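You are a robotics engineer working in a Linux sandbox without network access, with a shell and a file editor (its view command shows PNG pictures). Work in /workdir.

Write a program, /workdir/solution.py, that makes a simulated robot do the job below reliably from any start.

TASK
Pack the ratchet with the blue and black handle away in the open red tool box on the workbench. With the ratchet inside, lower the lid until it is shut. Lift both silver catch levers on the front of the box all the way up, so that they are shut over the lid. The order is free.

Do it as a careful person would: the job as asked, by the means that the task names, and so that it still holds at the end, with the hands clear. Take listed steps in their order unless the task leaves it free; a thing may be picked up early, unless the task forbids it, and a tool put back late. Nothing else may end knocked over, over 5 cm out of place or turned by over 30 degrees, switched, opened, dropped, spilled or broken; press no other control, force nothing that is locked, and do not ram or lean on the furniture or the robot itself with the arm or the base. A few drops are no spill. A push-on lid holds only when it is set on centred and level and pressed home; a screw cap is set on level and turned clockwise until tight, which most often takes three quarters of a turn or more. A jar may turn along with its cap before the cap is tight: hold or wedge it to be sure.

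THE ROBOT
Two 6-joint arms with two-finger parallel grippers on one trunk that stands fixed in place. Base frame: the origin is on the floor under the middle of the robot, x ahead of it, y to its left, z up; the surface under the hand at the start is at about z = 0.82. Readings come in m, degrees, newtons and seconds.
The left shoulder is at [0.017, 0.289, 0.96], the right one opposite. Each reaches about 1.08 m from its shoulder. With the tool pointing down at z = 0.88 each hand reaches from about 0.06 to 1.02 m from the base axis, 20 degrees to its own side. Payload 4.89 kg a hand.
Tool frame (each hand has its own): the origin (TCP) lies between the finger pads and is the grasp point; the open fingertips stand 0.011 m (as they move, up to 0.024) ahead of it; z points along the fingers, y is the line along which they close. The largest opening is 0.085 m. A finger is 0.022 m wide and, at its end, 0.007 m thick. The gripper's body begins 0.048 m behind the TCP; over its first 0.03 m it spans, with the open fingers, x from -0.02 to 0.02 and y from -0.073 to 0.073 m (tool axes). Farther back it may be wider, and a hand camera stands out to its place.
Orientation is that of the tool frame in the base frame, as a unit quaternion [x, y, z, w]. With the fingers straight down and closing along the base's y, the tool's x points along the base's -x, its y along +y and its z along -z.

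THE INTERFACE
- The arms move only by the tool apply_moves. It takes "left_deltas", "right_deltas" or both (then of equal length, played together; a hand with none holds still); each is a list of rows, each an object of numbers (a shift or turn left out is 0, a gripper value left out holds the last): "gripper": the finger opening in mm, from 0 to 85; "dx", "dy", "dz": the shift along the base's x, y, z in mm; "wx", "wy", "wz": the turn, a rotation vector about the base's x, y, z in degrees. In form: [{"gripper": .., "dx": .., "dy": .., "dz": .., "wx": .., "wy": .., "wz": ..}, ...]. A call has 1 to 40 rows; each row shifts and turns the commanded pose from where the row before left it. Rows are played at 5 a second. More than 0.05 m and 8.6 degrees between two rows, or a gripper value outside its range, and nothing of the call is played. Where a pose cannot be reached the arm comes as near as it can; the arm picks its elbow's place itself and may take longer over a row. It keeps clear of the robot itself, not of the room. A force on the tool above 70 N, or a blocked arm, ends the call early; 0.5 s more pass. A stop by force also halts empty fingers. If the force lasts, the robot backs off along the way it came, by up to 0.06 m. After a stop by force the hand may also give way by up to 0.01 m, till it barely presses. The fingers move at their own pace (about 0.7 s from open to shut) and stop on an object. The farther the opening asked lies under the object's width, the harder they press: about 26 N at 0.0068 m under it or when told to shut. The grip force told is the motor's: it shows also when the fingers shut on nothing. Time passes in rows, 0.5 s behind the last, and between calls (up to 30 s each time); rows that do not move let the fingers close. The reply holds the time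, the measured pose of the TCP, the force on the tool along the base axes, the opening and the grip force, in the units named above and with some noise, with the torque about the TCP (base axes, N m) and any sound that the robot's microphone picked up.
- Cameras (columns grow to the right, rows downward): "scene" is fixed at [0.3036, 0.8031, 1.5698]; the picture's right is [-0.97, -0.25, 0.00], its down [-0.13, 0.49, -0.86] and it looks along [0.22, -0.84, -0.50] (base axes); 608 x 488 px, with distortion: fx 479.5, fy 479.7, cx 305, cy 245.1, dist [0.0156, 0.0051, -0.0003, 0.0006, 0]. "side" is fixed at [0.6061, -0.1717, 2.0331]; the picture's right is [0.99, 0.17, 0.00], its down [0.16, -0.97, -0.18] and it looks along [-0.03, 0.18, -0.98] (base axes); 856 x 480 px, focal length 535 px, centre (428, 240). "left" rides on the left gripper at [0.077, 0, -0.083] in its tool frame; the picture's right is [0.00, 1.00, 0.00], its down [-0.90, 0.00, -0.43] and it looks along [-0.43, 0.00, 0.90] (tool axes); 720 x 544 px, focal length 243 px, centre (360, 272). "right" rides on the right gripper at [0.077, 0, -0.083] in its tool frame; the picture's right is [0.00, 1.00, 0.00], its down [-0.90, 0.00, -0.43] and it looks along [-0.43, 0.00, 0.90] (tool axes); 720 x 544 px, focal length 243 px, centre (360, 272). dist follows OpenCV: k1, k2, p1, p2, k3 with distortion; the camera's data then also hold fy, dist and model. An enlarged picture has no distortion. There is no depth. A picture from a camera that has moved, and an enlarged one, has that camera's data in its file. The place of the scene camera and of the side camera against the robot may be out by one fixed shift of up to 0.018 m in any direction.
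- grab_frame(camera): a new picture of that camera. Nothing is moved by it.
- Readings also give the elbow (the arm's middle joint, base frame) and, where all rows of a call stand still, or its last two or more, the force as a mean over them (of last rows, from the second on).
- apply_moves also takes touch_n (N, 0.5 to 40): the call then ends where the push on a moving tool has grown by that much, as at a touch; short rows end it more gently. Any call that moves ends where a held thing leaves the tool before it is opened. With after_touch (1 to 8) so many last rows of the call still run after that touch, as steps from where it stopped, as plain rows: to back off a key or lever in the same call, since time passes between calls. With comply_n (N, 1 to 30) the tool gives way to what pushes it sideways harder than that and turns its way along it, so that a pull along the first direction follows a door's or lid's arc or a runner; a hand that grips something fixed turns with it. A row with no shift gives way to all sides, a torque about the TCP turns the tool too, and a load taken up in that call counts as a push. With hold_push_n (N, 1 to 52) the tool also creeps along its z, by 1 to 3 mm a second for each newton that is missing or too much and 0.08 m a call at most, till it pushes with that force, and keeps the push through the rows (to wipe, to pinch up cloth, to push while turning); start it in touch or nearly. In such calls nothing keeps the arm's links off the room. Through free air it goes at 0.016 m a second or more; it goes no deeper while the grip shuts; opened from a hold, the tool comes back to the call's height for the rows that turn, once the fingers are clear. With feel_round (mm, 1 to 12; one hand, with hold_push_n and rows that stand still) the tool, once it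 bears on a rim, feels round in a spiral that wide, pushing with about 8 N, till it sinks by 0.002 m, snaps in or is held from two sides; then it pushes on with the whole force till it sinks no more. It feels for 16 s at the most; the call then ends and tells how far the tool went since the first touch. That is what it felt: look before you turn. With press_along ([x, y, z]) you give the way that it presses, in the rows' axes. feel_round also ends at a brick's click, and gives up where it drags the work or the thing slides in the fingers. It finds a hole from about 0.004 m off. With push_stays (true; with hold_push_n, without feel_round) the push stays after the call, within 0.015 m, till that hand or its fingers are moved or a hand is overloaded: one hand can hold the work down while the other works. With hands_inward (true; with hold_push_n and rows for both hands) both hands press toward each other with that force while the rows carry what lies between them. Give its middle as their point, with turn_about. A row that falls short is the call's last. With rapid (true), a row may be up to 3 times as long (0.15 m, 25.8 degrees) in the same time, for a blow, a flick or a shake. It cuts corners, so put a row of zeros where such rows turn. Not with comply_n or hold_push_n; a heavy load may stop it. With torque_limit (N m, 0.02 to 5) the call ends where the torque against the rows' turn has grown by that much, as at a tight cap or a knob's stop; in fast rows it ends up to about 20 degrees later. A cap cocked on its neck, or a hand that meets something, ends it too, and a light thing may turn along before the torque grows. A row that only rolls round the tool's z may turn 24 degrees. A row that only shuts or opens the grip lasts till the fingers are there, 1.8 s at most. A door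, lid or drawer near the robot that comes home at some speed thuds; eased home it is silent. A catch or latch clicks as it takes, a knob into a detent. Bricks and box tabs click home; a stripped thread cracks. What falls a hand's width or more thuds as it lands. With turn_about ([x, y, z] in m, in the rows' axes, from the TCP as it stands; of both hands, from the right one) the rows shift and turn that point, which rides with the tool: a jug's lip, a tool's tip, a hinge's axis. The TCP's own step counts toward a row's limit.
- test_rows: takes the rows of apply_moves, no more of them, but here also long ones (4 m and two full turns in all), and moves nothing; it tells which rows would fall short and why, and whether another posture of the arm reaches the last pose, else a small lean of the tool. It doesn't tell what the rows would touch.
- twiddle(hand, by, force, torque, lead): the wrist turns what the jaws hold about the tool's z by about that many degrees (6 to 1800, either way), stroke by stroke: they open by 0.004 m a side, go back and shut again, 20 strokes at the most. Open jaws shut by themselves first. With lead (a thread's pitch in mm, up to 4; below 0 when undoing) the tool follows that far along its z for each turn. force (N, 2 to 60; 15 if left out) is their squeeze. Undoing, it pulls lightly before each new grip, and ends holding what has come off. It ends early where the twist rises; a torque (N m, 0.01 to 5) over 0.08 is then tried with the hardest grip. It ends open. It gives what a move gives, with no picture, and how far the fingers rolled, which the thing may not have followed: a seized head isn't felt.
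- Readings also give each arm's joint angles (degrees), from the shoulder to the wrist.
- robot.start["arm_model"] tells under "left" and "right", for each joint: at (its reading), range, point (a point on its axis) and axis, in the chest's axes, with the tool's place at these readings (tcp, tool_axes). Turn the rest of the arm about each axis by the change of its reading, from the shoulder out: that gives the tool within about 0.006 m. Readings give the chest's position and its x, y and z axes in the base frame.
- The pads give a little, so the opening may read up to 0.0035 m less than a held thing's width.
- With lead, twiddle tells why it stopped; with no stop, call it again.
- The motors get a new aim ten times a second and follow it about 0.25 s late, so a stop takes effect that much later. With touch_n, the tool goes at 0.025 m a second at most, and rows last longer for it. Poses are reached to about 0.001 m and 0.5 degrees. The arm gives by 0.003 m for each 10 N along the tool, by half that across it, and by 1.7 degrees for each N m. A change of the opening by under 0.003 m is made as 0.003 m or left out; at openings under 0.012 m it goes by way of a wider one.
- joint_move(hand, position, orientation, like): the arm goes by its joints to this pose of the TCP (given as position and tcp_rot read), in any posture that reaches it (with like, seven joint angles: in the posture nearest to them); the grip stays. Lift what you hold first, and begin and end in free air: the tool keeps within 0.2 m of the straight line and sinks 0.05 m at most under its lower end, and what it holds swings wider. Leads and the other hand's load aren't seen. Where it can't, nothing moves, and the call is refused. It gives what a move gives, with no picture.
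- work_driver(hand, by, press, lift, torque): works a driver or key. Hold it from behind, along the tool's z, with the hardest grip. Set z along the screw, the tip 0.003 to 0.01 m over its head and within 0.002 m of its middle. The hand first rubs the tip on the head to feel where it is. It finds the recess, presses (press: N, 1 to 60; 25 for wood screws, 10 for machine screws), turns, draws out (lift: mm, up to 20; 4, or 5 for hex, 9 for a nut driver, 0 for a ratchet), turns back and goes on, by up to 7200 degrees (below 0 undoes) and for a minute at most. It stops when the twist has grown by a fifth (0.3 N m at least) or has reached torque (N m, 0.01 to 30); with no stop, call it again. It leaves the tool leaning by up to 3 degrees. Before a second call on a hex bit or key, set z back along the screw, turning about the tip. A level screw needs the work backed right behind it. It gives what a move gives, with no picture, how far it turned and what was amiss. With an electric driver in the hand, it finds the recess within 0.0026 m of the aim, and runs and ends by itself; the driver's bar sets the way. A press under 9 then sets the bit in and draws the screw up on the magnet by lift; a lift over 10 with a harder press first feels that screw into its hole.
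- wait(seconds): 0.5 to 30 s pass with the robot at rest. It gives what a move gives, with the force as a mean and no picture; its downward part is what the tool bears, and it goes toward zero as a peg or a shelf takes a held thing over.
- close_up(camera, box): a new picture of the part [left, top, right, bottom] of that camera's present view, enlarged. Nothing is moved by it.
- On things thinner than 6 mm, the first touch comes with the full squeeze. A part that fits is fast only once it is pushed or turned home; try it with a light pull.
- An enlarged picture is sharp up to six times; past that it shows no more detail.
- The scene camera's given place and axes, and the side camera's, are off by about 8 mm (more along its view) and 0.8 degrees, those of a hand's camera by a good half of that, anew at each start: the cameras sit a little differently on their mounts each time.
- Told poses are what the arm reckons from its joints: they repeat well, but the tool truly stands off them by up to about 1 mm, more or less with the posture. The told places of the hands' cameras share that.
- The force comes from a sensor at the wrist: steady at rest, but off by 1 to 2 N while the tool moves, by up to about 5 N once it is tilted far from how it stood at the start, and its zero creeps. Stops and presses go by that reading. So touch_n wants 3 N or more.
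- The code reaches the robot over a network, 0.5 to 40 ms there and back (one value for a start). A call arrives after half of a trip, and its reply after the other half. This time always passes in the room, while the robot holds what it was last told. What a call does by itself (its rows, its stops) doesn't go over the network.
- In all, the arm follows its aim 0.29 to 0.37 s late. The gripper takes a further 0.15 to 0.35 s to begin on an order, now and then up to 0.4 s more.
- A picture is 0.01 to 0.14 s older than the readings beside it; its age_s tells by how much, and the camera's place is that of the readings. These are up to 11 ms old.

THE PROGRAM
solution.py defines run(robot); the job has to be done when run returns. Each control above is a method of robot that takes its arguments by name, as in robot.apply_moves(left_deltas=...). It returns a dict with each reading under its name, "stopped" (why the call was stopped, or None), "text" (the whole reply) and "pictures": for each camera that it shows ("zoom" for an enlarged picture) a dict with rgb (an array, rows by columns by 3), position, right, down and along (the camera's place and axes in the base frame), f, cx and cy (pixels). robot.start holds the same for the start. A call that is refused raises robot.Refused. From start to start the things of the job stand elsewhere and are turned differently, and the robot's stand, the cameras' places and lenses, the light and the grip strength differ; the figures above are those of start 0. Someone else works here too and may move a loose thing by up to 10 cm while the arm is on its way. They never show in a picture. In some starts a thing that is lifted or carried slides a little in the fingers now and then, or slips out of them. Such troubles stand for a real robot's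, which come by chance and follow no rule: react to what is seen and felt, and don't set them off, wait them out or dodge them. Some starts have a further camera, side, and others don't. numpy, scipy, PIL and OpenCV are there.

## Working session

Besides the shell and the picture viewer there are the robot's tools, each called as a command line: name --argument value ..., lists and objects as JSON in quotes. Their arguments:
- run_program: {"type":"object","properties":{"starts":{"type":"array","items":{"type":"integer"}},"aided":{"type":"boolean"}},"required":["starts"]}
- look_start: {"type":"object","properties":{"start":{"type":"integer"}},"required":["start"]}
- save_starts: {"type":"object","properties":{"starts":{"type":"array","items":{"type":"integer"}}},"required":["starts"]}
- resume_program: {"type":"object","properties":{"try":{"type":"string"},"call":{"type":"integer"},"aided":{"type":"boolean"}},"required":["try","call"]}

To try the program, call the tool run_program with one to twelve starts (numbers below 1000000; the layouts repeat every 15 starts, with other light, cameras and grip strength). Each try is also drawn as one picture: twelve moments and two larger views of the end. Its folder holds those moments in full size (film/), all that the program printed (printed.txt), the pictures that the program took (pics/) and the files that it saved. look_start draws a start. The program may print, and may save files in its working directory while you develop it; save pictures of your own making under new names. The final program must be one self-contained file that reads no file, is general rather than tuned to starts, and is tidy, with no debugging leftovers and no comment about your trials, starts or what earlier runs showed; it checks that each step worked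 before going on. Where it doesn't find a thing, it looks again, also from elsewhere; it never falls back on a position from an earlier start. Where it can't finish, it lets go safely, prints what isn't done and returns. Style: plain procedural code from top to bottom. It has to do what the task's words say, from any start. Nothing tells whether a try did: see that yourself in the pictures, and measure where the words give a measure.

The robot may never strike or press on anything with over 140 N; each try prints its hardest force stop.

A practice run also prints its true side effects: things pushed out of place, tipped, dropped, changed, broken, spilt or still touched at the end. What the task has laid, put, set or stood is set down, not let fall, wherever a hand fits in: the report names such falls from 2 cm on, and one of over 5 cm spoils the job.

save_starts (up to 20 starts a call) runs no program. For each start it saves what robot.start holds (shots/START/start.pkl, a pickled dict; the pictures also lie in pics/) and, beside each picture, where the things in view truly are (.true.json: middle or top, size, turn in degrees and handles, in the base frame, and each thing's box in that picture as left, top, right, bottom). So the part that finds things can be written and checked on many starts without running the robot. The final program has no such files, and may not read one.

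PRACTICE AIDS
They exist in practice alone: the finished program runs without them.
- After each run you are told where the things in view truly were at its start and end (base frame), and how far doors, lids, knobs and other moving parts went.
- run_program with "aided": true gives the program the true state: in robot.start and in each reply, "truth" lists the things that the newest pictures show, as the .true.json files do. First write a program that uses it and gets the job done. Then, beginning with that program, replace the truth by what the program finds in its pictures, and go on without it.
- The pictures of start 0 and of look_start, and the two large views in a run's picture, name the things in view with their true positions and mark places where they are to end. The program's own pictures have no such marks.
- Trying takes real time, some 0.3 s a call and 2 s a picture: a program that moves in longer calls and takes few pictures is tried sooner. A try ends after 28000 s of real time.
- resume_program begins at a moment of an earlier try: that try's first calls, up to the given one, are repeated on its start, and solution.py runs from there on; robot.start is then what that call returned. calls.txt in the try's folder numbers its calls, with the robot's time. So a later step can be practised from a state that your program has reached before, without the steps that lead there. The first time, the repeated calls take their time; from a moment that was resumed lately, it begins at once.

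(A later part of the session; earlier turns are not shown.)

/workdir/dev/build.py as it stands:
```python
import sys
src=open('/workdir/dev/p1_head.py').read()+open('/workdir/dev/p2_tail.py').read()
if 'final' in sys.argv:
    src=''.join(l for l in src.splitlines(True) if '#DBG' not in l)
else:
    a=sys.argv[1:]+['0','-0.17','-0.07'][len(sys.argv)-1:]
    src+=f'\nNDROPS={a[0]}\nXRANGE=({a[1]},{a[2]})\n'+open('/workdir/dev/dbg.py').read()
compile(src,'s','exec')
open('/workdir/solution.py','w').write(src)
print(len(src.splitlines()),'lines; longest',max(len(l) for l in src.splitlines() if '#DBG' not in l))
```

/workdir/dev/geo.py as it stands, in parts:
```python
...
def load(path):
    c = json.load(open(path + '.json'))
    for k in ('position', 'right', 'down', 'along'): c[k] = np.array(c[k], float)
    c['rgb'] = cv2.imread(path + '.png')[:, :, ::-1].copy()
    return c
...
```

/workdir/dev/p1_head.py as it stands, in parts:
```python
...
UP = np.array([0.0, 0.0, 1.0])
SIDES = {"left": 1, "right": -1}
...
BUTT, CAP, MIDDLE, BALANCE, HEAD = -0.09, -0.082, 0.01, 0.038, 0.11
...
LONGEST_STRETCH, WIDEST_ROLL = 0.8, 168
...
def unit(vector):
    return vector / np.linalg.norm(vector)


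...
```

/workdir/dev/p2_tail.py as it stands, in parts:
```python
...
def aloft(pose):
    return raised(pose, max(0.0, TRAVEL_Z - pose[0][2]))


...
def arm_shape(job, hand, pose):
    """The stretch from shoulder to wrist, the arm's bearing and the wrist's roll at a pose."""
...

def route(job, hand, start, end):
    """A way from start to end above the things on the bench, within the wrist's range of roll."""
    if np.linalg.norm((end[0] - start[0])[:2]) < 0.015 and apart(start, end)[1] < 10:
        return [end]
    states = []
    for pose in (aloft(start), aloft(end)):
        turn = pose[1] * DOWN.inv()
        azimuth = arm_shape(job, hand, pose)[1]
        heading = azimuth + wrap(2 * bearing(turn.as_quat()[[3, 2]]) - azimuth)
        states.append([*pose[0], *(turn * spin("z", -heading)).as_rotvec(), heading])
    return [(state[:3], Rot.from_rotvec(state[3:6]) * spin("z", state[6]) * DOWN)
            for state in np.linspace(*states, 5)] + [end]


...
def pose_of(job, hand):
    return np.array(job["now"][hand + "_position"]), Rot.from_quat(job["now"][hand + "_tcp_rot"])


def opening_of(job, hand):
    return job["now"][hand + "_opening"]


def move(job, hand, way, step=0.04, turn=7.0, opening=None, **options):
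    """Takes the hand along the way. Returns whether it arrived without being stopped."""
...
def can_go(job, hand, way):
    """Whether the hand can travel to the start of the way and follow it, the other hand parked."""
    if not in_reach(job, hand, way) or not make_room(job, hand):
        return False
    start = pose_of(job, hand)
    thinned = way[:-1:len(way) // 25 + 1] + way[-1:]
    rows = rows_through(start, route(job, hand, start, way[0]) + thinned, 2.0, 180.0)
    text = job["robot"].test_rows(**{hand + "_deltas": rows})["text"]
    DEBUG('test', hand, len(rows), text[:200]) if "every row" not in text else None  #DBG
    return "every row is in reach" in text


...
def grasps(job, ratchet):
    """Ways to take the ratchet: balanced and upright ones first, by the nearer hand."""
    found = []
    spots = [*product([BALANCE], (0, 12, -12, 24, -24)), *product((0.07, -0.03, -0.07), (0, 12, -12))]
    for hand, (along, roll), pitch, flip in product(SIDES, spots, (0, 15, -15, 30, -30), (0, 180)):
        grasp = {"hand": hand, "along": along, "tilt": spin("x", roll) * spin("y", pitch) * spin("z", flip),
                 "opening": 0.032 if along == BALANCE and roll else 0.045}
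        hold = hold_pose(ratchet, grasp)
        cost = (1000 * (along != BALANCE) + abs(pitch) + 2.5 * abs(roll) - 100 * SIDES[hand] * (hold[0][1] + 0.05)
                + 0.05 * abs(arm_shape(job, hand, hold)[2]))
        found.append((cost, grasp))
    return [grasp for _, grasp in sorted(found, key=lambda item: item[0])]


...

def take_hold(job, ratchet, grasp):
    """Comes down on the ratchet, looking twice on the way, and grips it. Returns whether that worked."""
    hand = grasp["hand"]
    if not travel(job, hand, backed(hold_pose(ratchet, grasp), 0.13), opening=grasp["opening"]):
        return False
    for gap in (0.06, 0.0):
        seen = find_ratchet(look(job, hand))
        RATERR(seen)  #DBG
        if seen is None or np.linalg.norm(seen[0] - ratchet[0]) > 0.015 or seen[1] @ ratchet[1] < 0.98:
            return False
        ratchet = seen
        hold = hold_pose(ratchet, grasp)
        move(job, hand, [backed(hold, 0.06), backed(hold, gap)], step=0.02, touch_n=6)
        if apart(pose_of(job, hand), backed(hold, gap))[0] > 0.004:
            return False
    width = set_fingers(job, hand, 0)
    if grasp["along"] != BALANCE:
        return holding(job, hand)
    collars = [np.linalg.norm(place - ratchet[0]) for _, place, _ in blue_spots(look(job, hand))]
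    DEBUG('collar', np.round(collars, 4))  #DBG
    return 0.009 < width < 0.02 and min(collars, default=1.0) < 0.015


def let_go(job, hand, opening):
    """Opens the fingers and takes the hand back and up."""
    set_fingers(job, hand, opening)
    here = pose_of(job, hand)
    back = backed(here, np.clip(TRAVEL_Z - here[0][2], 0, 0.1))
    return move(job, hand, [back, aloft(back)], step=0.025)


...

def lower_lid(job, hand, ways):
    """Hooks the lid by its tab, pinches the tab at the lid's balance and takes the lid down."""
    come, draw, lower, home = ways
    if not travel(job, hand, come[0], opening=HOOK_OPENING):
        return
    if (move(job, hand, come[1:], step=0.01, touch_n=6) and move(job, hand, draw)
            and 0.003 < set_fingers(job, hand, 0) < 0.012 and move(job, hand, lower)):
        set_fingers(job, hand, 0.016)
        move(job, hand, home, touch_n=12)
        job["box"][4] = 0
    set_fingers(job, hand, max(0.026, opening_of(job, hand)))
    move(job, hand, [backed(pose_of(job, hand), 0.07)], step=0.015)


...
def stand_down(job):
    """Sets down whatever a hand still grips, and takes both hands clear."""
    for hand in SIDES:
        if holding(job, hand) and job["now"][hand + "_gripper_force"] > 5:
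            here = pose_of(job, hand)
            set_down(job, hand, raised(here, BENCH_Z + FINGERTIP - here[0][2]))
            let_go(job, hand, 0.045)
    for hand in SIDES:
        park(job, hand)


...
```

run_program --starts '[13,15,16,17,18,19,20,21]' --aided true

```text
start 13: the program ran to its end; ended at 183 s after 96 calls; force stops 0; side effects: none; picture: runs/017_start13/film.png
truly, at the start (base frame, m): ratchet middle [0.405, -0.201, 0.836], turned -45.0 degrees; tool box top [0.73, 0.18, 0.822], turned 90.0 degrees; tool box lid middle [0.901, 0.18, 1.037], turned to 105.0 degrees (shut 0.0, open 105.0); left tool box catch middle [0.603, 0.3, 0.902], turned to 100.0 degrees (shut 0.0, open 100.0); right tool box catch middle [0.603, 0.06, 0.902], turned to 100.0 degrees (shut 0.0, open 100.0)
truly, at the end (base frame, m): ratchet middle [0.73, 0.181, 0.839], turned -88.0 degrees; tool box top [0.73, 0.18, 0.822], turned 90.0 degrees; tool box lid middle [0.728, 0.18, 0.987], turned to -0.0 degrees (shut 0.0, open 105.0); left tool box catch middle [0.621, 0.3, 0.938], turned to 0.0 degrees (shut 0.0, open 100.0); right tool box catch middle [0.62, 0.06, 0.938], turned to 0.2 degrees (shut 0.0, open 100.0)
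truly, parts that move: tool box lid turns from 0 (shut) to 105 (open) degrees: 105 at the start, -0 to 105 on the way, -0 at the end; left tool box catch turns from 0 (shut) to 100 (open) degrees: 100 at the start, 0 to 100 on the way, 0 at the end; right tool box catch turns from 0 (shut) to 100 (open) degrees: 100 at the start, 0.2 to 100 on the way, 0.2 at the end
The ratchet is packed, the lid is down and both catches are shut.

start 15: the program ran to its end; ended at 136 s after 62 calls; force stops 0; side effects: none; picture: runs/017_start15/film.png
truly, at the start (base frame, m): ratchet middle [0.35, -0.161, 0.836], turned 106.0 degrees; tool box top [0.68, 0.08, 0.822], turned 90.0 degrees; tool box lid middle [0.851, 0.08, 1.037], turned to 105.0 degrees (shut 0.0, open 105.0); left tool box catch middle [0.553, 0.2, 0.902], turned to 100.0 degrees (shut 0.0, open 100.0); right tool box catch middle [0.553, -0.04, 0.902], turned to 100.0 degrees (shut 0.0, open 100.0)
truly, at the end (base frame, m): ratchet middle [0.68, 0.079, 0.839], turned 90.0 degrees; tool box top [0.678, 0.08, 0.822], turned 90.0 degrees; tool box lid middle [0.676, 0.08, 0.987], turned to -0.0 degrees (shut 0.0, open 105.0); left tool box catch middle [0.569, 0.2, 0.938], turned to 0.0 degrees (shut 0.0, open 100.0); right tool box catch middle [0.568, -0.04, 0.938], turned to 0.2 degrees (shut 0.0, open 100.0); 13 mm spanner middle [0.37, -0.5, 0.824], turned 0.0 degrees
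truly, parts that move: tool box lid turns from 0 (shut) to 105 (open) degrees: 105 at the start, -0 to 105 on the way, -0 at the end; left tool box catch turns from 0 (shut) to 100 (open) degrees: 100 at the start, 0 to 100 on the way, 0 at the end; right tool box catch turns from 0 (shut) to 100 (open) degrees: 100 at the start, 0.2 to 100 on the way, 0.2 at the end
The ratchet is packed, the lid is down and both catches are shut.

start 16: the program ran to its end; ended at 122 s after 60 calls; force stops 0; side effects: none; picture: runs/017_start16/film.png
truly, at the start (base frame, m): ratchet middle [0.355, 0.046, 0.836], turned -165.0 degrees; tool box top [0.73, 0.18, 0.822], turned 90.0 degrees; tool box lid middle [0.901, 0.18, 1.037], turned to 105.0 degrees (shut 0.0, open 105.0); left tool box catch middle [0.603, 0.3, 0.902], turned to 100.0 degrees (shut 0.0, open 100.0); right tool box catch middle [0.603, 0.06, 0.902], turned to 100.0 degrees (shut 0.0, open 100.0)
truly, at the end (base frame, m): ratchet middle [0.729, 0.18, 0.839], turned -90.0 degrees; tool box top [0.728, 0.18, 0.822], turned 90.0 degrees; tool box lid middle [0.725, 0.18, 0.987], turned to -0.0 degrees (shut 0.0, open 105.0); left tool box catch middle [0.619, 0.3, 0.938], turned to 0.0 degrees (shut 0.0, open 100.0); right tool box catch middle [0.618, 0.06, 0.938], turned to 0.2 degrees (shut 0.0, open 100.0)
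truly, parts that move: tool box lid turns from 0 (shut) to 105 (open) degrees: 105 at the start, -0 to 105 on the way, -0 at the end; left tool box catch turns from 0 (shut) to 100 (open) degrees: 100 at the start, 0 to 100 on the way, 0 at the end; right tool box catch turns from 0 (shut) to 100 (open) degrees: 100 at the start, 0.2 to 100 on the way, 0.2 at the end
The ratchet is packed, the lid is down and both catches are shut.

start 17: the program ran to its end; ended at 57 s after 31 calls; force stops 0; side effects: none; picture: runs/017_start17/film.png
truly, at the start (base frame, m): ratchet middle [0.334, -0.082, 0.836], turned 39.0 degrees; tool box top [0.73, 0.13, 0.822], turned 90.0 degrees; tool box lid middle [0.901, 0.13, 1.037], turned to 105.0 degrees (shut 0.0, open 105.0); left tool box catch middle [0.603, 0.25, 0.902], turned to 100.0 degrees (shut 0.0, open 100.0); right tool box catch middle [0.603, 0.01, 0.902], turned to 100.0 degrees (shut 0.0, open 100.0)
truly, at the end (base frame, m): ratchet middle [0.732, 0.13, 0.839], turned 90.0 degrees; tool box top [0.73, 0.13, 0.822], turned 90.0 degrees; tool box lid middle [0.901, 0.13, 1.037], turned to 105.0 degrees (shut 0.0, open 105.0); left tool box catch middle [0.603, 0.25, 0.902], turned to 100.0 degrees (shut 0.0, open 100.0); right tool box catch middle [0.603, 0.01, 0.902], turned to 100.0 degrees (shut 0.0, open 100.0); red tool box middle [0.73, 0.13, 0.885], turned 90.0 degrees; white cable's coupler middle [0.897, 0.372, 0.824], turned -74.0 degrees; yellow flange bolt middle [0.65, -0.13, 0.84], turned -90.0 degrees; white cable middle [0.94, 0.36, 0.823]; yellow flange bolt middle [0.662, -0.165, 0.84], turned -53.0 degrees; yellow flange bolt middle [0.65, -0.2, 0.84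], turned -16.0 degrees; yellow flange bolt middle [0.662, -0.235, 0.84], turned 21.0 degrees; nut middle [0.765, -0.255, 0.838], turned -80.0 degrees; washer middle [0.813, -0.252, 0.835], turned -90.0 degrees
truly, parts that move: tool box lid turns from 0 (shut) to 105 (open) degrees: 105 at the start, 105 to 105 on the way, 105 at the end; left tool box catch turns from 0 (shut) to 100 (open) degrees: 100 at the start, 100 to 100 on the way, 100 at the end; right tool box catch turns from 0 (shut) to 100 (open) degrees: 100 at the start, 100 to 100 on the way, 100 at the end
Not done: shut the lid, shut the left catch, shut the right catch.

start 18: the program ran to its end; ended at 181 s after 99 calls; force stops 0; side effects: none; picture: runs/017_start18/film.png
truly, at the start (base frame, m): ratchet middle [0.473, -0.105, 0.836], turned -128.0 degrees; tool box top [0.73, 0.08, 0.822], turned 90.0 degrees; tool box lid middle [0.901, 0.08, 1.037], turned to 105.0 degrees (shut 0.0, open 105.0); left tool box catch middle [0.603, 0.2, 0.902], turned to 100.0 degrees (shut 0.0, open 100.0); right tool box catch middle [0.603, -0.04, 0.902], turned to 100.0 degrees (shut 0.0, open 100.0)
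truly, at the end (base frame, m): ratchet middle [0.73, 0.081, 0.839], turned -90.0 degrees; tool box top [0.728, 0.08, 0.822], turned 90.0 degrees; tool box lid middle [0.726, 0.08, 0.987], turned to -0.0 degrees (shut 0.0, open 105.0); left tool box catch middle [0.618, 0.2, 0.938], turned to 0.0 degrees (shut 0.0, open 100.0); right tool box catch middle [0.619, -0.04, 0.938], turned to 0.2 degrees (shut 0.0, open 100.0); 13 mm spanner middle [0.42, -0.5, 0.824], turned 0.0 degrees
truly, parts that move: tool box lid turns from 0 (shut) to 105 (open) degrees: 105 at the start, -0 to 105 on the way, -0 at the end; left tool box catch turns from 0 (shut) to 100 (open) degrees: 100 at the start, 0 to 100 on the way, 0 at the end; right tool box catch turns from 0 (shut) to 100 (open) degrees: 100 at the start, 0.2 to 100 on the way, 0.2 at the end
The ratchet is packed, the lid is down and both catches are shut.

start 19: the program ran to its end; ended at 125 s after 60 calls; force stops 0; side effects: none; picture: runs/017_start19/film.png
truly, at the start (base frame, m): ratchet middle [0.473, 0.033, 0.836], turned -119.0 degrees; tool box top [0.68, 0.18, 0.822], turned 90.0 degrees; tool box lid middle [0.851, 0.18, 1.037], turned to 105.0 degrees (shut 0.0, open 105.0); left tool box catch middle [0.553, 0.3, 0.902], turned to 100.0 degrees (shut 0.0, open 100.0); right tool box catch middle [0.553, 0.06, 0.902], turned to 100.0 degrees (shut 0.0, open 100.0)
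truly, at the end (base frame, m): ratchet middle [0.678, 0.182, 0.839], turned -90.0 degrees; tool box top [0.677, 0.181, 0.822], turned 90.0 degrees; tool box lid middle [0.674, 0.181, 0.987], turned to -0.0 degrees (shut 0.0, open 105.0); left tool box catch middle [0.568, 0.301, 0.938], turned to 0.0 degrees (shut 0.0, open 100.0); right tool box catch middle [0.567, 0.061, 0.938], turned to 0.0 degrees (shut 0.0, open 100.0); 13 mm spanner middle [0.37, -0.4, 0.824], turned 0.0 degrees
truly, parts that move: tool box lid turns from 0 (shut) to 105 (open) degrees: 105 at the start, -0 to 105 on the way, -0 at the end; left tool box catch turns from 0 (shut) to 100 (open) degrees: 100 at the start, 0 to 100 on the way, 0 at the end; right tool box catch turns from 0 (shut) to 100 (open) degrees: 100 at the start, 0 to 100 on the way, 0 at the end
The ratchet is packed, the lid is down and both catches are shut.

start 20: the program ran to its end; ended at 125 s after 60 calls; force stops 0; side effects: none; picture: runs/017_start20/film.png
truly, at the start (base frame, m): ratchet middle [0.277, -0.055, 0.836], turned 113.0 degrees; tool box top [0.654, 0.104, 0.822], turned 92.0 degrees; tool box lid middle [0.825, 0.109, 1.037], turned to 105.0 degrees (shut 0.0, open 105.0); left tool box catch middle [0.523, 0.22, 0.902], turned to 100.0 degrees (shut 0.0, open 100.0); right tool box catch middle [0.53, -0.02, 0.902], turned to 100.0 degrees (shut 0.0, open 100.0)
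truly, at the end (base frame, m): ratchet middle [0.656, 0.102, 0.839], turned 92.0 degrees; tool box top [0.653, 0.104, 0.822], turned 92.0 degrees; tool box lid middle [0.651, 0.104, 0.987], turned to -0.0 degrees (shut 0.0, open 105.0); left tool box catch middle [0.54, 0.221, 0.938], turned to 0.0 degrees (shut 0.0, open 100.0); right tool box catch middle [0.547, -0.019, 0.938], turned to 0.2 degrees (shut 0.0, open 100.0); 13 mm spanner middle [0.37, -0.5, 0.824], turned 0.0 degrees
truly, parts that move: tool box lid turns from 0 (shut) to 105 (open) degrees: 105 at the start, -0 to 105 on the way, -0 at the end; left tool box catch turns from 0 (shut) to 100 (open) degrees: 100 at the start, -0 to 100 on the way, 0 at the end; right tool box catch turns from 0 (shut) to 100 (open) degrees: 100 at the start, 0.2 to 100 on the way, 0.2 at the end
The ratchet is packed, the lid is down and both catches are shut.

start 21: the program ran to its end; ended at 135 s after 62 calls; force stops 0; side effects: none; picture: runs/017_start21/film.png
truly, at the start (base frame, m): ratchet middle [0.463, -0.264, 0.836], turned -179.0 degrees; tool box top [0.78, 0.13, 0.822], turned 90.0 degrees; tool box lid middle [0.951, 0.13, 1.037], turned to 105.0 degrees (shut 0.0, open 105.0); left tool box catch middle [0.653, 0.25, 0.902], turned to 100.0 degrees (shut 0.0, open 100.0); right tool box catch middle [0.653, 0.01, 0.902], turned to 100.0 degrees (shut 0.0, open 100.0)
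truly, at the end (base frame, m): ratchet middle [0.78, 0.088, 0.839], turned -90.0 degrees; tool box top [0.78, 0.13, 0.822], turned 90.0 degrees; tool box lid middle [0.777, 0.13, 0.987], turned to -0.0 degrees (shut 0.0, open 105.0); left tool box catch middle [0.67, 0.25, 0.938], turned to 0.0 degrees (shut 0.0, open 100.0); right tool box catch middle [0.67, 0.01, 0.938], turned to 0.2 degrees (shut 0.0, open 100.0)
truly, parts that move: tool box lid turns from 0 (shut) to 105 (open) degrees: 105 at the start, -0 to 105 on the way, -0 at the end; left tool box catch turns from 0 (shut) to 100 (open) degrees: 100 at the start, 0 to 100 on the way, 0 at the end; right tool box catch turns from 0 (shut) to 100 (open) degrees: 100 at the start, 0.2 to 100 on the way, 0.2 at the end
The ratchet is packed, the lid is down and both catches are shut.
```

```bash
cd /workdir; python3 dev/logs.py 017 | cut -c1-200 | sed -n 1,140p; grep -h 'lever -1' runs/017_start1[35]/log.txt
```

```text
== 017_start13
   held [33. -1. 11.] tilt 12 [1.005, 1.045] 0.0155
     moved right t 60.1 [0.7309, 0.1516, 0.8625] off 0.0157 0.5 F [1.2, -0.1, 5.1] w 0.0 stopped in row 6 : TOUCH  []
     moved right t 61.1 [0.7302, 0.1516, 0.9036] off 0.1314 9.1 F [0.3, -0.3, 0.2] w 0.0 stopped in row 3 : LOST  []
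   plan left 0.038 [-0.  0.  0.] False
     moved left t 86.3 [0.7315, 0.1511, 0.9082] off 0.0009 0.4 F [0.0, -0.2, 0.7] w 0.0 stopped in row 7 : LOST p []
   plan left 0.038 [-0.  0.  0.] False
== 017_start15
   lever -1 [0.52 0.54 0.09 0.36 0.53 0.53 0.17 0.47 0.5  0.54 0.23 0.57]
== 017_start16
   fingers left 0.026 0.0265 [-6.7, -1.5, -3.2] []
   lever -1 [0.46 0.51 0.01 0.09 0.47 0.54 0.14 0.27 0.5  0.51 0.24 0.49]
== 017_start17
   held [27. -0. 11.] tilt 12 [1.004, 1.043] 0.016
     moved right t 54.5 [0.7299, 0.1566, 0.9808] off 0.0542 0.3 F [-0.6, 0.5, 0.0] w 0.0452  []
     moved right t 55.5 [0.7291, 0.1553, 0.9891] off 0.8293 90.0 F [-0.3, 0.3, -0.3] w 0.0452  []
     moved right t 56.5 [0.727, 0.1538, 1.0004] off 0.8236 90.0 F [-0.3, 0.0, -0.1] w 0.0452  []
   test right 5 right hand would fall short: row 1 (row 1: joint 3 at its end (1 is at the shoulder); short by 0.024 m and 0.0 degrees; another posture of the arm reaches the last pose)
   test right 5 right hand would fall short: row 1 (row 1: joint 3 at its end (1 is at the shoulder); short by 0.024 m and 0.0 degrees; another posture of the arm reaches the last pose)
     moved right t 57.5 [0.7254, 0.1522, 1.0104] off 0.8186 90.0 F [-0.1, 0.1, 0.3] w 0.0452  []
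== 017_start18
     moved right t 36.5 [0.4522, -0.1277, 1.0354] off 0.0009 0.2 F [0.1, -0.4, -0.2] w 0.0 stopped in row 9 : LOST  ['heard: thud']
     moved right t 52.1 [0.4522, -0.1278, 1.0251] off 0.0099 0.2 F [-0.1, -0.1, 0.0] w 0.0 stopped in row 10 : LOST []
   held [-35.   0.  12.] tilt 0 [1.005, 1.038] 0.0155
     moved right t 73.8 [0.7312, 0.0509, 0.9998] off 0.0910 0.4 F [0.2, -0.1, 0.1] w 0.0 stopped in row 2 : LOST  ['heard: thud']
   plan left 0.038 [-0.  0.  0.] False
   lever -1 [0.52 0.54 0.21 0.54 0.52 0.53 0.21 0.54 0.51 0.54 0.09 0.33]
== 017_start19
   lever -1 [0.5  0.54 0.15 0.37 0.49 0.52 0.15 0.3  0.49 0.52 0.18 0.35]
== 017_start20
   lever -1 [0.53 0.53 0.2  0.39 0.51 0.52 0.25 0.37 0.51 0.53 0.3  0.46]
== 017_start21
     ratchet [ 0.47  -0.254  0.838] err along 2.3 across -10.1 yaw -1.4 tilt 0 span 0.080 [0.19 0.05]
   held [-37.   0.  11.] tilt 12 [1.004, 1.044] 0.0152
   lever -1 [0.52 0.53 0.07 0.18 0.5  0.51 0.09 0.18 0.53 0.53 0.11 0.21]
lever -1 [0.53 0.53 0.44 0.59 0.53 0.53 0.45 0.59 0.53 0.52 0.46 0.61]
lever -1 [-0.01 -0.01 -0.01 -0.02 -0.01 -0.01 -0.01 -0.01 -0.01 -0.01 -0.01 -0.01]
lever -1 [0.52 0.54 0.09 0.36 0.53 0.53 0.17 0.47 0.5  0.54 0.23 0.57]
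lever -1 [-0.04 -0.02 -0.03  0.   -0.02 -0.02 -0.01 -0.04 -0.02 -0.03 -0.04 -0.02]
```

```bash
cd /workdir; cat runs/017_start17/log.txt | cut -c1-220; cat runs/017_start17/calls.txt | cut -c1-260 | tail -20; python3 - <<'E'
import pickle,glob
f=sorted(glob.glob('/workdir/shots/*/start.pkl'))[0]
s=pickle.load(open(f,'rb'))
import pprint; pprint.pprint(s['arm_model'],width=160,compact=True)
E
```

```text
fit [  0.7251   0.129    0.8194   0.2095 105.2959] hits [(64, 70), (72, 78)] True
  box err mm [5.4 1.3 0.6] yaw 0.21 lid 105.3 [105.0, 100.0, 100.0]
fit [  0.7311   0.1294   0.8205  -0.046  104.8364] hits [(64, 70), (72, 78), (127, 141), (105, 129), (75, 84)] True
  box err mm [-0.6  0.5 -0.5] yaw -0.05 lid 104.8 [105.0, 100.0, 100.0]
  ratchet [ 0.327 -0.086  0.838] err along 0.8 across 1.6 yaw 0.0 tilt 0 span 0.084 [0.24 0.  ]
plan right 0.038 [-0.  0.  0.] True
  ratchet [ 0.326 -0.089  0.838] err along -1.6 across -0.2 yaw -0.4 tilt 0 span 0.081 [0.26 0.02]
  ratchet [ 0.325 -0.089  0.838] err along -2.2 across -0.2 yaw -0.4 tilt 0 span 0.080 [0.33 0.  ]
fingers right 0 0.016 [-0.6, 0.7, 0.5] []
collar [0.0007]
rim 55 62
held [27. -0. 11.] tilt 12 [1.004, 1.043] 0.016
fingers right 0.045 0.0452 [0.0, 0.3, 0.0] []
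  moved right t 54.5 [0.7299, 0.1566, 0.9808] off 0.0542 0.3 F [-0.6, 0.5, 0.0] w 0.0452  []
  ratchet [0.731 0.122 0.838] err along 0.6 across 0.8 yaw 0.5 tilt 0 span 0.083 [0.29 0.02]
  moved right t 55.5 [0.7291, 0.1553, 0.9891] off 0.8293 90.0 F [-0.3, 0.3, -0.3] w 0.0452  []
  moved right t 56.5 [0.727, 0.1538, 1.0004] off 0.8236 90.0 F [-0.3, 0.0, -0.1] w 0.0452  []
test right 5 right hand would fall short: row 1 (row 1: joint 3 at its end (1 is at the shoulder); short by 0.024 m and 0.0 degrees; another posture of the arm reaches the last pose)
test right 5 right hand would fall short: row 1 (row 1: joint 3 at its end (1 is at the shoulder); short by 0.024 m and 0.0 degrees; another posture of the arm reaches the last pose)
  moved right t 57.5 [0.7254, 0.1522, 1.0104] off 0.8186 90.0 F [-0.1, 0.1, 0.3] w 0.0452  []
12 25.8 s apply_moves
13 25.8 s grab_frame
14 29.6 s apply_moves
15 29.6 s grab_frame
16 33.1 s apply_moves
17 35.0 s apply_moves
18 35.0 s grab_frame
19 37.7 s apply_moves
20 41.7 s apply_moves
21 41.7 s grab_frame
22 47.7 s apply_moves
23 50.8 s apply_moves
24 52.5 s apply_moves
25 54.5 s apply_moves
26 54.5 s grab_frame
27 55.5 s apply_moves
28 56.5 s apply_moves
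29 56.5 s test_rows
30 56.5 s test_rows
31 57.5 s apply_moves
{'left': {'at': [18.32, -10.32, 0.0, 63.93, 53.65, 90.15, 18.13],
          'axis': [[0.0, 0.0, -1.0], [0.3144, 0.9493, 0.0], [0.0, 0.0, 0.0], [0.3144, 0.9493, 0.0], [-0.3144, -0.9493, 0.0], [0.9493, -0.3144, 0.0007],
                   [-0.0015, -0.0022, 1.0]],
          'point': [[0.06, 0.42, 0.0], [0.0166, 0.289, 0.0], [0.0166, 0.289, 0.0], [-0.0145, 0.4373, 0.4181], [0.285, 0.3381, 0.6507], [0.2451, 0.2175, 0.6507],
                    [0.3402, 0.1863, 0.5508]],
          'range': [[-170.0, 170.0], [-95.0, 112.0], [0.0, 0.0], [2.0, 164.0], [-66.0, 273.0], [-170.0, 170.0], [-175.0, 175.0]],
          'slides': [False, False, False, False, False, False, False],
          'tcp': [0.3404, 0.1866, 0.4087],
          'tool_axes': [[-1.0, 0.0033, -0.0015], [0.0033, 1.0, 0.0022], [0.0015, 0.0022, -1.0]]},
 'right': {'at': [29.49, -1.77, 0.0, 66.44, 64.66, 89.93, 29.49],
           'axis': [[0.0, 0.0, 1.0], [-0.4923, 0.8704, 0.0], [0.0, 0.0, 0.0], [-0.4923, 0.8704, 0.0], [0.4923, -0.8704, 0.0], [-0.8704, -0.4923, 0.0001],
                    [-0.0007, 0.001, -1.0]],
           'point': [[0.06, -0.42, 0.0], [-0.0079, -0.2999, 0.0], [-0.0079, -0.2999, 0.0], [0.0451, -0.4204, 0.4248], [0.3535, -0.2459, 0.5925],
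                     [0.291, -0.1354, 0.5925], [0.378, -0.0861, 0.4925]],
           'range': [[-170.0, 170.0], [-95.0, 112.0], [0.0, 0.0], [2.0, 164.0], [-66.0, 273.0], [-170.0, 170.0], [-175.0, 175.0]],
           'slides': [False, False, False, False, False, False, False],
           'tcp': [0.3779, -0.0859, 0.3505],
           'tool_axes': [[-1.0, -0.0001, 0.0007], [-0.0001, 1.0, 0.001], [-0.0007, 0.001, -1.0]]}}
```

View /workdir/runs/017_start17/film.png

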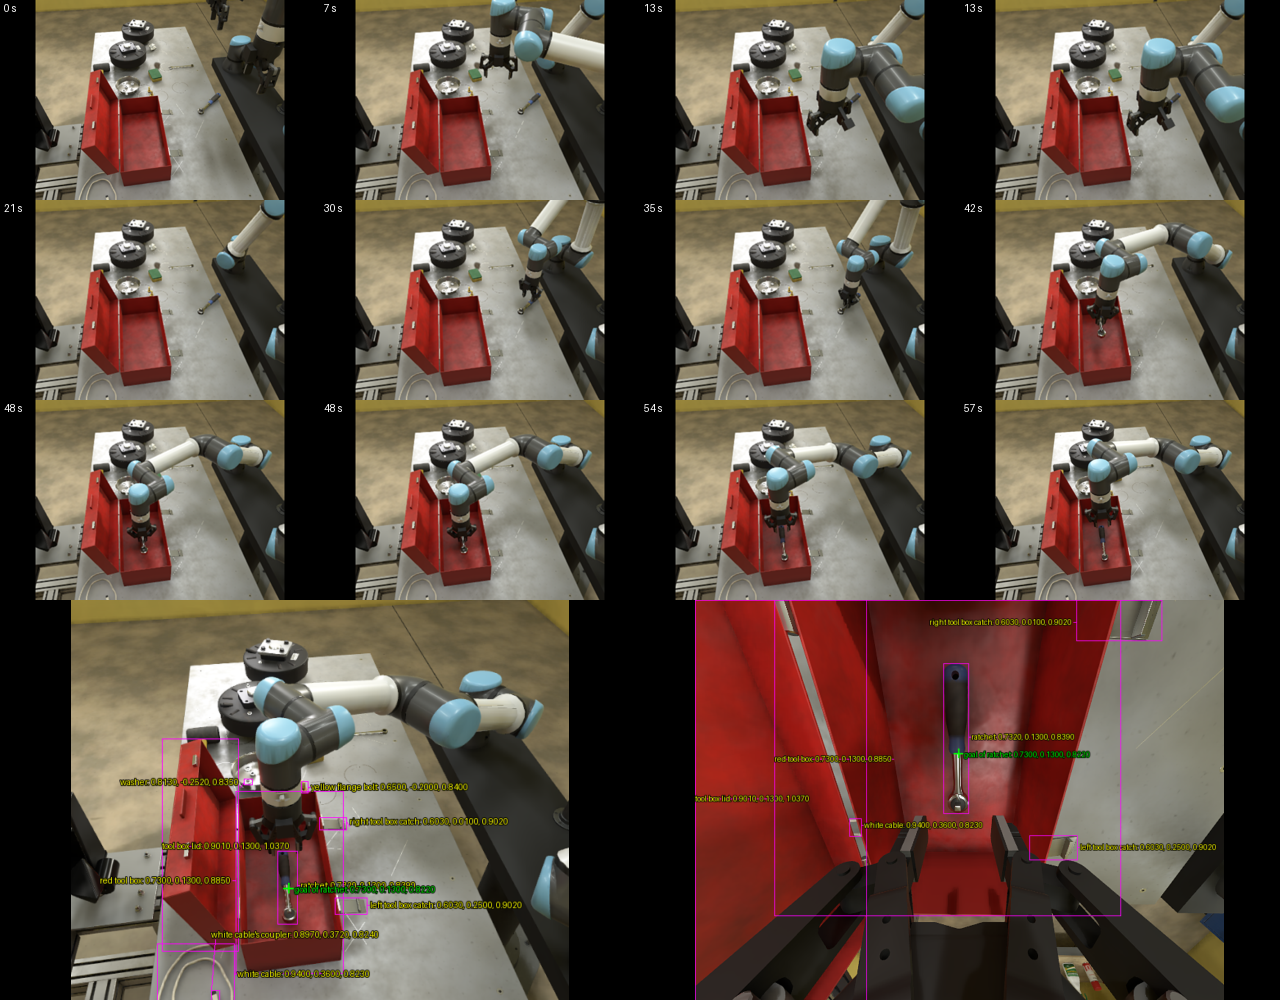

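```bash
cd /workdir; cat dev/tplan.py; python3 - <<'E'
p='/workdir/dev/p2_tail.py'
s=open(p).read()
def rep(a,b):
    global s
    assert s.count(a)==1,(a,s.count(a))
    s=s.replace(a,b)
rep('''def route(job, hand, start, end):''','''def way_up(job, hand, pose):
    """The pose at the height for travel, leaned outward if the arm is too short for it upright."""
    position, rotation = aloft(pose)
    axis = unit(np.cross(position - job["shoulders"][hand], UP))
    for lean in range(0, 31, 5):
        pose = position, Rot.from_rotvec(lean * axis, degrees=True) * rotation
        if arm_shape(job, hand, pose)[0] < LONGEST_STRETCH:
            break
    return pose


def route(job, hand, start, end):''')
rep("for pose in (aloft(start), aloft(end)):","for pose in (way_up(job, hand, start), aloft(end)):")
rep("return move(job, hand, [back, aloft(back)], step=0.025)","return move(job, hand, [back, way_up(job, hand, back)], step=0.025)")
rep('''        cost = (1000 * (along != BALANCE) + abs(pitch) + 2.5 * abs(roll) - 100 * SIDES[hand] * (hold[0][1] + 0.05)
                + 0.05 * abs(arm_shape(job, hand, hold)[2]))
''','''        cost = (1000 * (along != BALANCE) + abs(pitch) + 2.5 * abs(roll)
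                - 100 * SIDES[hand] * (hold[0][1] + job["box"][1]) + 0.05 * abs(arm_shape(job, hand, hold)[2]))
''')
rep('balanced and upright ones first, by the nearer hand."""','balanced and upright ones first, by the hand nearer to it and the box."""')
open(p,'w').write(s)
E
python3 dev/build.py
```

```text
import pickle, json, time, sys
exec(open('/workdir/solution.py').read())
def truth_of(s,d):
    T={}
    for c in d['pictures']:
        for o in json.load(open(f'/workdir/shots/{s}/pics/000_{c}.true.json'))['things']: T[o['name']]=o
    return T
def can_go(job,hand,way): return in_reach(job,hand,way)
def setup(s):
    d=pickle.load(open(f'/workdir/shots/{s}/start.pkl','rb')); T=truth_of(s,d)
    sh={h: np.array(d["chest position"])+np.array(d["arm_model"][h]["point"][0])@np.array(d["chest axes"]) for h in SIDES}
    job=dict(now=d,shoulders=sh,box=np.array([*T['tool box']['top'][:2],.82,T['tool box']['yaw']-90,105]))
    ax=spin('z',T['ratchet']['yaw']).apply([1,0,0]); c=np.array(T['ratchet']['centre'])-0.009*ax; c[2]=.838
    return job,(c,ax),d,T
if __name__=='__main__':
  for s in range(15):
    job,r,d,T=setup(s)
    print('==',s,job['box'].round(3),to_box(job['box'],r[0]).round(3),T['ratchet']['yaw'],[ (np.round(arm_shape(job,h,pose_of(job,h))[1:],1),d[h+'_joint angles'][::6]) for h in SIDES] if s<2 else '')
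    t=time.time(); p=plan_move(job,r); t=time.time()-t
    w=lay_way(job,p[1][-1],p[0])
    print('   %.2fs'%t,'goal',to_box(job['box'],w[-1][0]).round(3),'lean',round(apart(w[-3],w[-1])[1]),'stretch %.3f'%max(arm_shape(job,p[0]['hand'],q)[0] for q in w), 'lid',[round(max(arm_shape(job,'left',q)[0] for q in sum(lid_ways(job['box'],'left',*P),[])),3) for P in ((55, 76), (50, 70), (42, 64))])
  job,r,d,T=setup(0)
  b=job['box']; h=hook_pose(b,90,105,55,0.005); print(to_box(b,h[0]), to_box(b,hook_pose(b,-90,105,55,0.005)[0]))
  P=np.radians(55); print(swung((TAB_END,0,TAB_TOP),HINGE,105)+np.array([np.cos(P),0,-np.sin(P)])*(0.01556-0.02235)-np.array([np.sin(P),0,np.cos(P)])*(0.0225-0.005))
957 lines; longest 231
```

```bash
mkdir -p /tmp/fk && cd /tmp/fk && cat > /workdir/dev/fake.py <<'E'
"""Kinematic dry run of the whole program: no contacts, perfect sight."""
import pickle, json, sys, time, os
import numpy as np
from scipy.spatial.transform import Rotation as Rot
from multiprocessing import Pool
os.environ['OMP_NUM_THREADS']='1'
SRC=''.join(l for l in (open('/workdir/dev/p1_head.py').read()+open('/workdir/dev/p2_tail.py').read()).splitlines(True) if '#DBG' not in l)
J=[0,1,3,4,5,6]
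def rod(a,t):
    K=np.array([[0,-a[2],a[1]],[a[2],0,-a[0]],[-a[1],a[0],0]]); return np.eye(3)+np.sin(t)*K+(1-np.cos(t))*K@K
class Arm:
    def __init__(s,m,chest):
        s.at=np.radians(m['at'])[J]; s.ax=np.array(m['axis'])[J]; s.ax/=np.linalg.norm(s.ax,axis=1)[:,None]; s.pt=np.array(m['point'])[J]+chest
        s.rng=np.radians(m['range'])[J]; s.p0=np.array(m['tcp'])+chest; s.R0=Rot.from_matrix(np.array(m['tool_axes']).T).as_matrix(); s.q=s.at.copy()
    def fk(s,q):
        R=np.eye(3); t=np.zeros(3); A=[];P=[]
        for a,p,d in zip(s.ax,s.pt,q-s.at):
            A.append(R@a); P.append(R@p+t); r=rod(a,d); t=t+R@(p-r@p); R=R@r
        p=R@s.p0+t; A=np.array(A)
        return p,R@s.R0,np.vstack([np.cross(A,p-np.array(P)).T,A.T])
    def ik(s,q,p,R):
        for _ in range(30):
            a,B,Jm=s.fk(q); E=R@B.T; e=np.r_[p-a,0.5*np.array([E[2,1]-E[1,2],E[0,2]-E[2,0],E[1,0]-E[0,1]])]
            if np.abs(e).max()<3e-4: return q,True
            dq=Jm.T@np.linalg.solve(Jm@Jm.T+1e-5*np.eye(6),e); dq*=min(1,0.3/np.abs(dq).max())
            q=np.clip(q+dq,s.rng[:,0],s.rng[:,1])
        return q,False
class Fake:
    class Refused(Exception): pass
    def __init__(s,d,box,rat,G):
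        s.G=G; s.arms={h:Arm(d['arm_model'][h],np.array(d['chest position'])) for h in ('left','right')}
        s.open={'left':.085,'right':.085}; s.start=d; s.box=box; s.rat=rat; s.held=None; s.log=[]; s.rows=0; s.elbow=9
    def pose(s,h):
        p,R,_=s.arms[h].fk(s.arms[h].q); return p,Rot.from_matrix(R)
    def play(s,h,rows):
        A=s.arms[h]; q=A.q; p,R=s.pose(h)
        if len(rows)>40: raise s.Refused('rows')
        for i,r in enumerate(rows):
            d=np.array([r.get(k,0) for k in('dx','dy','dz')])/1000; w=np.radians([r.get(k,0) for k in('wx','wy','wz')])
            n=int(max(np.linalg.norm(d)/.05,np.linalg.norm(w)/.16))+1
            for _ in range(n):
                p=p+d/n; R=Rot.from_rotvec(w/n)*R
                q2,ok=A.ik(q,p,R.as_matrix())
                if not ok: return q,(i,np.degrees(q2).round())
                q=q2
        return q,None
    def reply(s):
        r={'stopped':None,'text':''}
        for h in s.arms:
            p,R=s.pose(h); r[h+'_position']=p; r[h+'_tcp_rot']=R.as_quat(); r[h+'_opening']=s.open[h]; r[h+'_gripper_force']=0
        return r
    def test_rows(s,**k):
        (key,rows),=k.items(); q,bad=s.play(key[:-7],rows)
        if sum(np.linalg.norm([r.get(k,0) for k in('dx','dy','dz')]) for r in rows)>3500: s.log.append('long test')
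        if bad: s.log.append(('test',key[:-7],sys._getframe(2).f_code.co_name,bad))
        return {'text':'short' if bad else 'every row is in reach'}
    def apply_moves(s,touch_n=None,**k):
        (key,rows),=k.items(); h=key[:-7]; s.rows+=len(rows)
        for r in rows:
            assert np.linalg.norm([r.get(k,0) for k in('dx','dy','dz')])<=50 and np.linalg.norm([r.get(k,0) for k in('wx','wy','wz')])<=8.6
        q,bad=s.play(h,rows); s.arms[h].q=q
        if bad: s.log.append(('SHORT',h,[sys._getframe(i).f_code.co_name for i in (2,3,4)],bad))
        p,R=s.pose(h)
        if s.held and s.held[0]==h: s.rat=(p+R.apply(s.held[1]),R.apply(s.held[2]))
        if 'gripper' in rows[0]:
            g=rows[0]['gripper']/1000; s.open[h]=g; f=sys._getframe(2).f_code.co_name
            if g==0 and f=='take_hold': s.open[h]=.016; s.held=(h,R.inv().apply(s.rat[0]-p),R.inv().apply(s.rat[1]))
            elif g==0 and f=='lower_lid': s.open[h]=.0065; s.box[4]=0
            elif s.held and s.held[0]==h and g>.02: s.held=None; s.rat=(np.r_[s.rat[0][:2],.838],s.G['unit'](s.rat[1]*[1,1,0]))
        return s.reply()
def one(seed):
    rng=np.random.default_rng(seed); s=seed%15
    d=pickle.load(open(f'/workdir/shots/{s}/start.pkl','rb'))
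    G={}; exec(SRC,G)
    box=np.array([rng.uniform(.62,.80),rng.uniform(.0,.22),.82,rng.uniform(-8,8),105])
    while True:
        yaw=rng.uniform(-180,180); ax=G['spin']('z',yaw).apply([1,0,0]); c=G['to_base'](box,(rng.uniform(-.42,-.2),rng.uniform(-.42,.1),.018))
        e=G['to_box'](box,c+np.outer([-.09,.11],ax))
        if e[:,0].max()<-.125 and c[0]>.24: break
    R=Fake(d,box.copy(),(c,ax),G)
    def place_box(job,p,t): job['box']=R.box.copy(); return True
    G.update(place_box=place_box,prepared=lambda p,h:0,snapshot=lambda j,h:0,remounted=lambda p,m:1,find_ratchet=lambda p:R.rat,
             blue_spots=lambda p:[(0,R.rat[0],0)],outline=lambda *a:([1]*9,9),lever_is_up=lambda *a:True)
    out=[]; G['print']=lambda *a:out.append(a)
    G['run'](R)
    return seed,box.round(2),G['to_box'](box,c).round(2),round(yaw),out,R.log,R.rows
if __name__=='__main__':
    n=bad=0
    with Pool(os.cpu_count()) as P:
        for r in P.imap(one,range(int(sys.argv[1]),int(sys.argv[2]))):
            n+=1; fail='Not' in str(r[4]); bad+=fail
            if fail or any(l[0]!='test' for l in r[5]) or len(sys.argv)>3 and r[5]: print(*r[:4],r[4] if fail else '',r[5][:4],r[6],flush=True)
    print(bad,'of',n,'failed')
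E
nproc; time OMP_NUM_THREADS=1 OPENBLAS_NUM_THREADS=1 python3 /workdir/dev/fake.py 0 24 v 2>&1 | cut -c1-420
```

```text
2
0 of 24 failed
real	0m14.349s
user	0m26.609s
sys	0m0.338s
```

```bash
cd /tmp/fk; time OMP_NUM_THREADS=1 OPENBLAS_NUM_THREADS=1 python3 /workdir/dev/fake.py 24 700 v 2>&1 | cut -c1-460 | tail -60
```

```text
34 [  0.62   0.19   0.82  -4.12 105.  ] [-0.31 -0.01  0.02] 54  [('test', 'left', '<genexpr>', (4, array([-21., -31., 164., 181.,  71., -18.])))] 442
53 [  0.62   0.16   0.82  -2.7  105.  ] [-0.27  0.1   0.02] 115  [('test', 'left', '<genexpr>', (4, array([ -4., -18., 164., 193.,  85.,  -5.])))] 434
126 [  0.62   0.21   0.82  -6.94 105.  ] [-0.21 -0.14  0.02] 114  [('test', 'left', '<genexpr>', (4, array([-34., -39., 164., 168.,  61., -30.])))] 436
150 [  0.62   0.2    0.82   4.55 105.  ] [-0.27 -0.04  0.02] -60  [('test', 'left', '<genexpr>', (4, array([ -3., -22., 164., 191.,  92.,   1.])))] 434
172 [  0.65   0.2    0.82   1.4  105.  ] [-0.32 -0.23  0.02] -70  [('test', 'left', '<genexpr>', (4, array([ -8.,   5., 164., 217.,  85.,  -5.])))] 439
242 [  0.64   0.19   0.82  -1.3  105.  ] [-0.27 -0.26  0.02] -135  [('test', 'left', '<genexpr>', (4, array([-13., -21., 164., 191.,  80.,  -9.])))] 451
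279 [  0.63   0.19   0.82  -6.38 105.  ] [-0.29 -0.17  0.02] -175  [('test', 'left', '<genexpr>', (4, array([-24., -27., 164., 183.,  68., -21.])))] 438
316 [8.00e-01 1.00e-02 8.20e-01 7.40e+00 1.05e+02] [-0.4  -0.    0.02] 6 [('Not done: shut the lid, shut the left catch, shut the right catch.',)] [] 222
332 [  0.64   0.17   0.82  -3.29 105.  ] [-0.36 -0.26  0.02] 57 [('Not done: shut the left catch.',)] [('SHORT', 'left', ['shut_catch', 'run', 'one'], (5, array([ -8.,  -1., 164., 211.,  82.,  -7.]))), ('SHORT', 'left', ['shut_catch', 'run', 'one'], (0, array([ -9., -18., 164., 193.,  81.,  -8.]))), ('SHORT', 'left', ['shut_catch', 'run', 'one'], (5, array([ -8.,  -1., 164., 211.,  82.,  -7.]))), ('SHORT', 'left', ['shut_catch', 'run', 'one'], (0, array([ 
364 [  0.63   0.15   0.82  -7.86 105.  ] [-0.37 -0.13  0.02] -26  [('test', 'left', '<genexpr>', (4, array([-12.,   3., 164., 215.,  75., -14.])))] 446
391 [  0.62   0.21   0.82   0.79 105.  ] [-0.25 -0.13  0.02] 108  [('test', 'left', '<genexpr>', (4, array([-14., -29., 164., 185.,  80.,  -9.])))] 438
403 [  0.65   0.21   0.82  -3.57 105.  ] [-0.28 -0.26  0.02] 142  [('test', 'left', '<genexpr>', (4, array([-19.,   3., 164., 214.,  73., -16.])))] 450
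431 [  0.63   0.18   0.82   0.9  105.  ] [-0.38 -0.27  0.02] -30  [('test', 'left', '<genexpr>', (4, array([ -4., -18., 164., 194.,  87.,  -2.])))] 451
460 [  0.62   0.18   0.82   2.59 105.  ] [-0.28  0.    0.02] 3  [('test', 'left', '<genexpr>', (4, array([  0.,   4., 164., 218.,  92.,   2.])))] 439
475 [  0.63   0.15   0.82  -6.39 105.  ] [-0.36 -0.27  0.02] 152  [('test', 'left', '<genexpr>', (4, array([ -8.,   4., 164., 216.,  80., -10.])))] 446
484 [  0.63   0.2    0.82   6.   105.  ] [-0.31 -0.07  0.02] -98  [('test', 'left', '<genexpr>', (4, array([  2.,   4., 164., 218.,  96.,   6.])))] 442
512 [  0.65   0.21   0.82  -7.42 105.  ] [-0.38 -0.29  0.02] -96  [('test', 'left', '<genexpr>', (4, array([-27.,   1., 164., 208.,  65., -25.])))] 446
516 [  0.63   0.14   0.82  -7.6  105.  ] [-0.27 -0.28  0.02] -19 [('Not done: shut the left catch.',)] [('SHORT', 'left', ['shut_catch', 'run', 'one'], (5, array([ -9.,  -1., 164., 210.,  78., -11.]))), ('SHORT', 'left', ['shut_catch', 'run', 'one'], (0, array([-11., -19., 164., 192.,  76., -13.]))), ('SHORT', 'left', ['shut_catch', 'run', 'one'], (5, array([ -9.,  -1., 164., 210.,  78., -11.]))), ('SHORT', 'left', ['shut_catch', 'run', 'one'], (0, array([
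518 [  0.66   0.2    0.82  -0.92 105.  ] [-0.36 -0.29  0.02] 89 [('Not done: shut the left catch.',)] [('SHORT', 'left', ['shut_catch', 'run', 'one'], (6, array([-13.,   8., 164., 220.,  80.,  -9.]))), ('SHORT', 'left', ['shut_catch', 'run', 'one'], (0, array([-14.,  -9., 164., 203.,  79., -10.]))), ('SHORT', 'left', ['shut_catch', 'run', 'one'], (6, array([-13.,   8., 164., 220.,  80.,  -9.]))), ('SHORT', 'left', ['shut_catch', 'run', 'one'], (0, array([-
523 [  0.62   0.22   0.82  -2.5  105.  ] [-0.27 -0.31  0.02] 33  [('test', 'left', '<genexpr>', (4, array([-28., -39., 164., 172.,  68., -22.])))] 447
573 [  0.65   0.21   0.82   5.05 105.  ] [-0.4  -0.35  0.02] -163  [('test', 'left', '<genexpr>', (4, array([ -3.,   5., 164., 217.,  92.,   1.])))] 443
605 [  0.64   0.18   0.82   1.63 105.  ] [-0.35 -0.27  0.02] 5  [('test', 'left', '<genexpr>', (4, array([ -1.,   5., 164., 217.,  90.,   0.])))] 443
633 [  0.64   0.17   0.82  -6.13 105.  ] [-0.25 -0.14  0.02] 109  [('test', 'left', '<genexpr>', (4, array([-16., -20., 164., 190.,  74., -15.])))] 434
641 [  0.63   0.2    0.82   4.12 105.  ] [-0.4  -0.4   0.02] 75  [('test', 'left', '<genexpr>', (4, array([ -1.,   4., 164., 218.,  92.,   2.])))] 447
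651 [  0.64   0.19   0.82   1.54 105.  ] [-0.37 -0.3   0.02] 74  [('test', 'left', '<genexpr>', (4, array([ -5.,   5., 164., 218.,  88.,  -2.])))] 447
667 [  0.62   0.19   0.82   0.39 105.  ] [-0.24 -0.11  0.02] 98  [('test', 'left', '<genexpr>', (4, array([ -8., -23., 164., 191.,  85.,  -5.])))] 434
675 [  0.65   0.21   0.82  -1.14 105.  ] [-0.33 -0.    0.02] -10  [('test', 'left', '<genexpr>', (4, array([-17.,   3., 164., 215.,  77., -12.])))] 434
687 [  0.64   0.19   0.82  -2.8  105.  ] [-0.24 -0.    0.02] 14  [('test', 'left', '<genexpr>', (4, array([-12.,   4., 164., 216.,  79., -10.])))] 437
689 [  0.65   0.17   0.82  -4.46 105.  ] [-0.38 -0.11  0.02] -91 [('Not done: shut the left catch.',)] [('SHORT', 'left', ['shut_catch', 'run', 'one'], (6, array([-11.,   8., 164., 219.,  79., -10.]))), ('SHORT', 'left', ['shut_catch', 'run', 'one'], (0, array([-13.,  -9., 164., 203.,  77., -12.]))), ('SHORT', 'left', ['shut_catch', 'run', 'one'], (6, array([-11.,   8., 164., 219.,  79., -10.]))), ('SHORT', 'left', ['shut_catch', 'run', 'one'], (0, array([
5 of 676 failed
real	3m59.868s
user	7m53.989s
sys	0m0.944s
```

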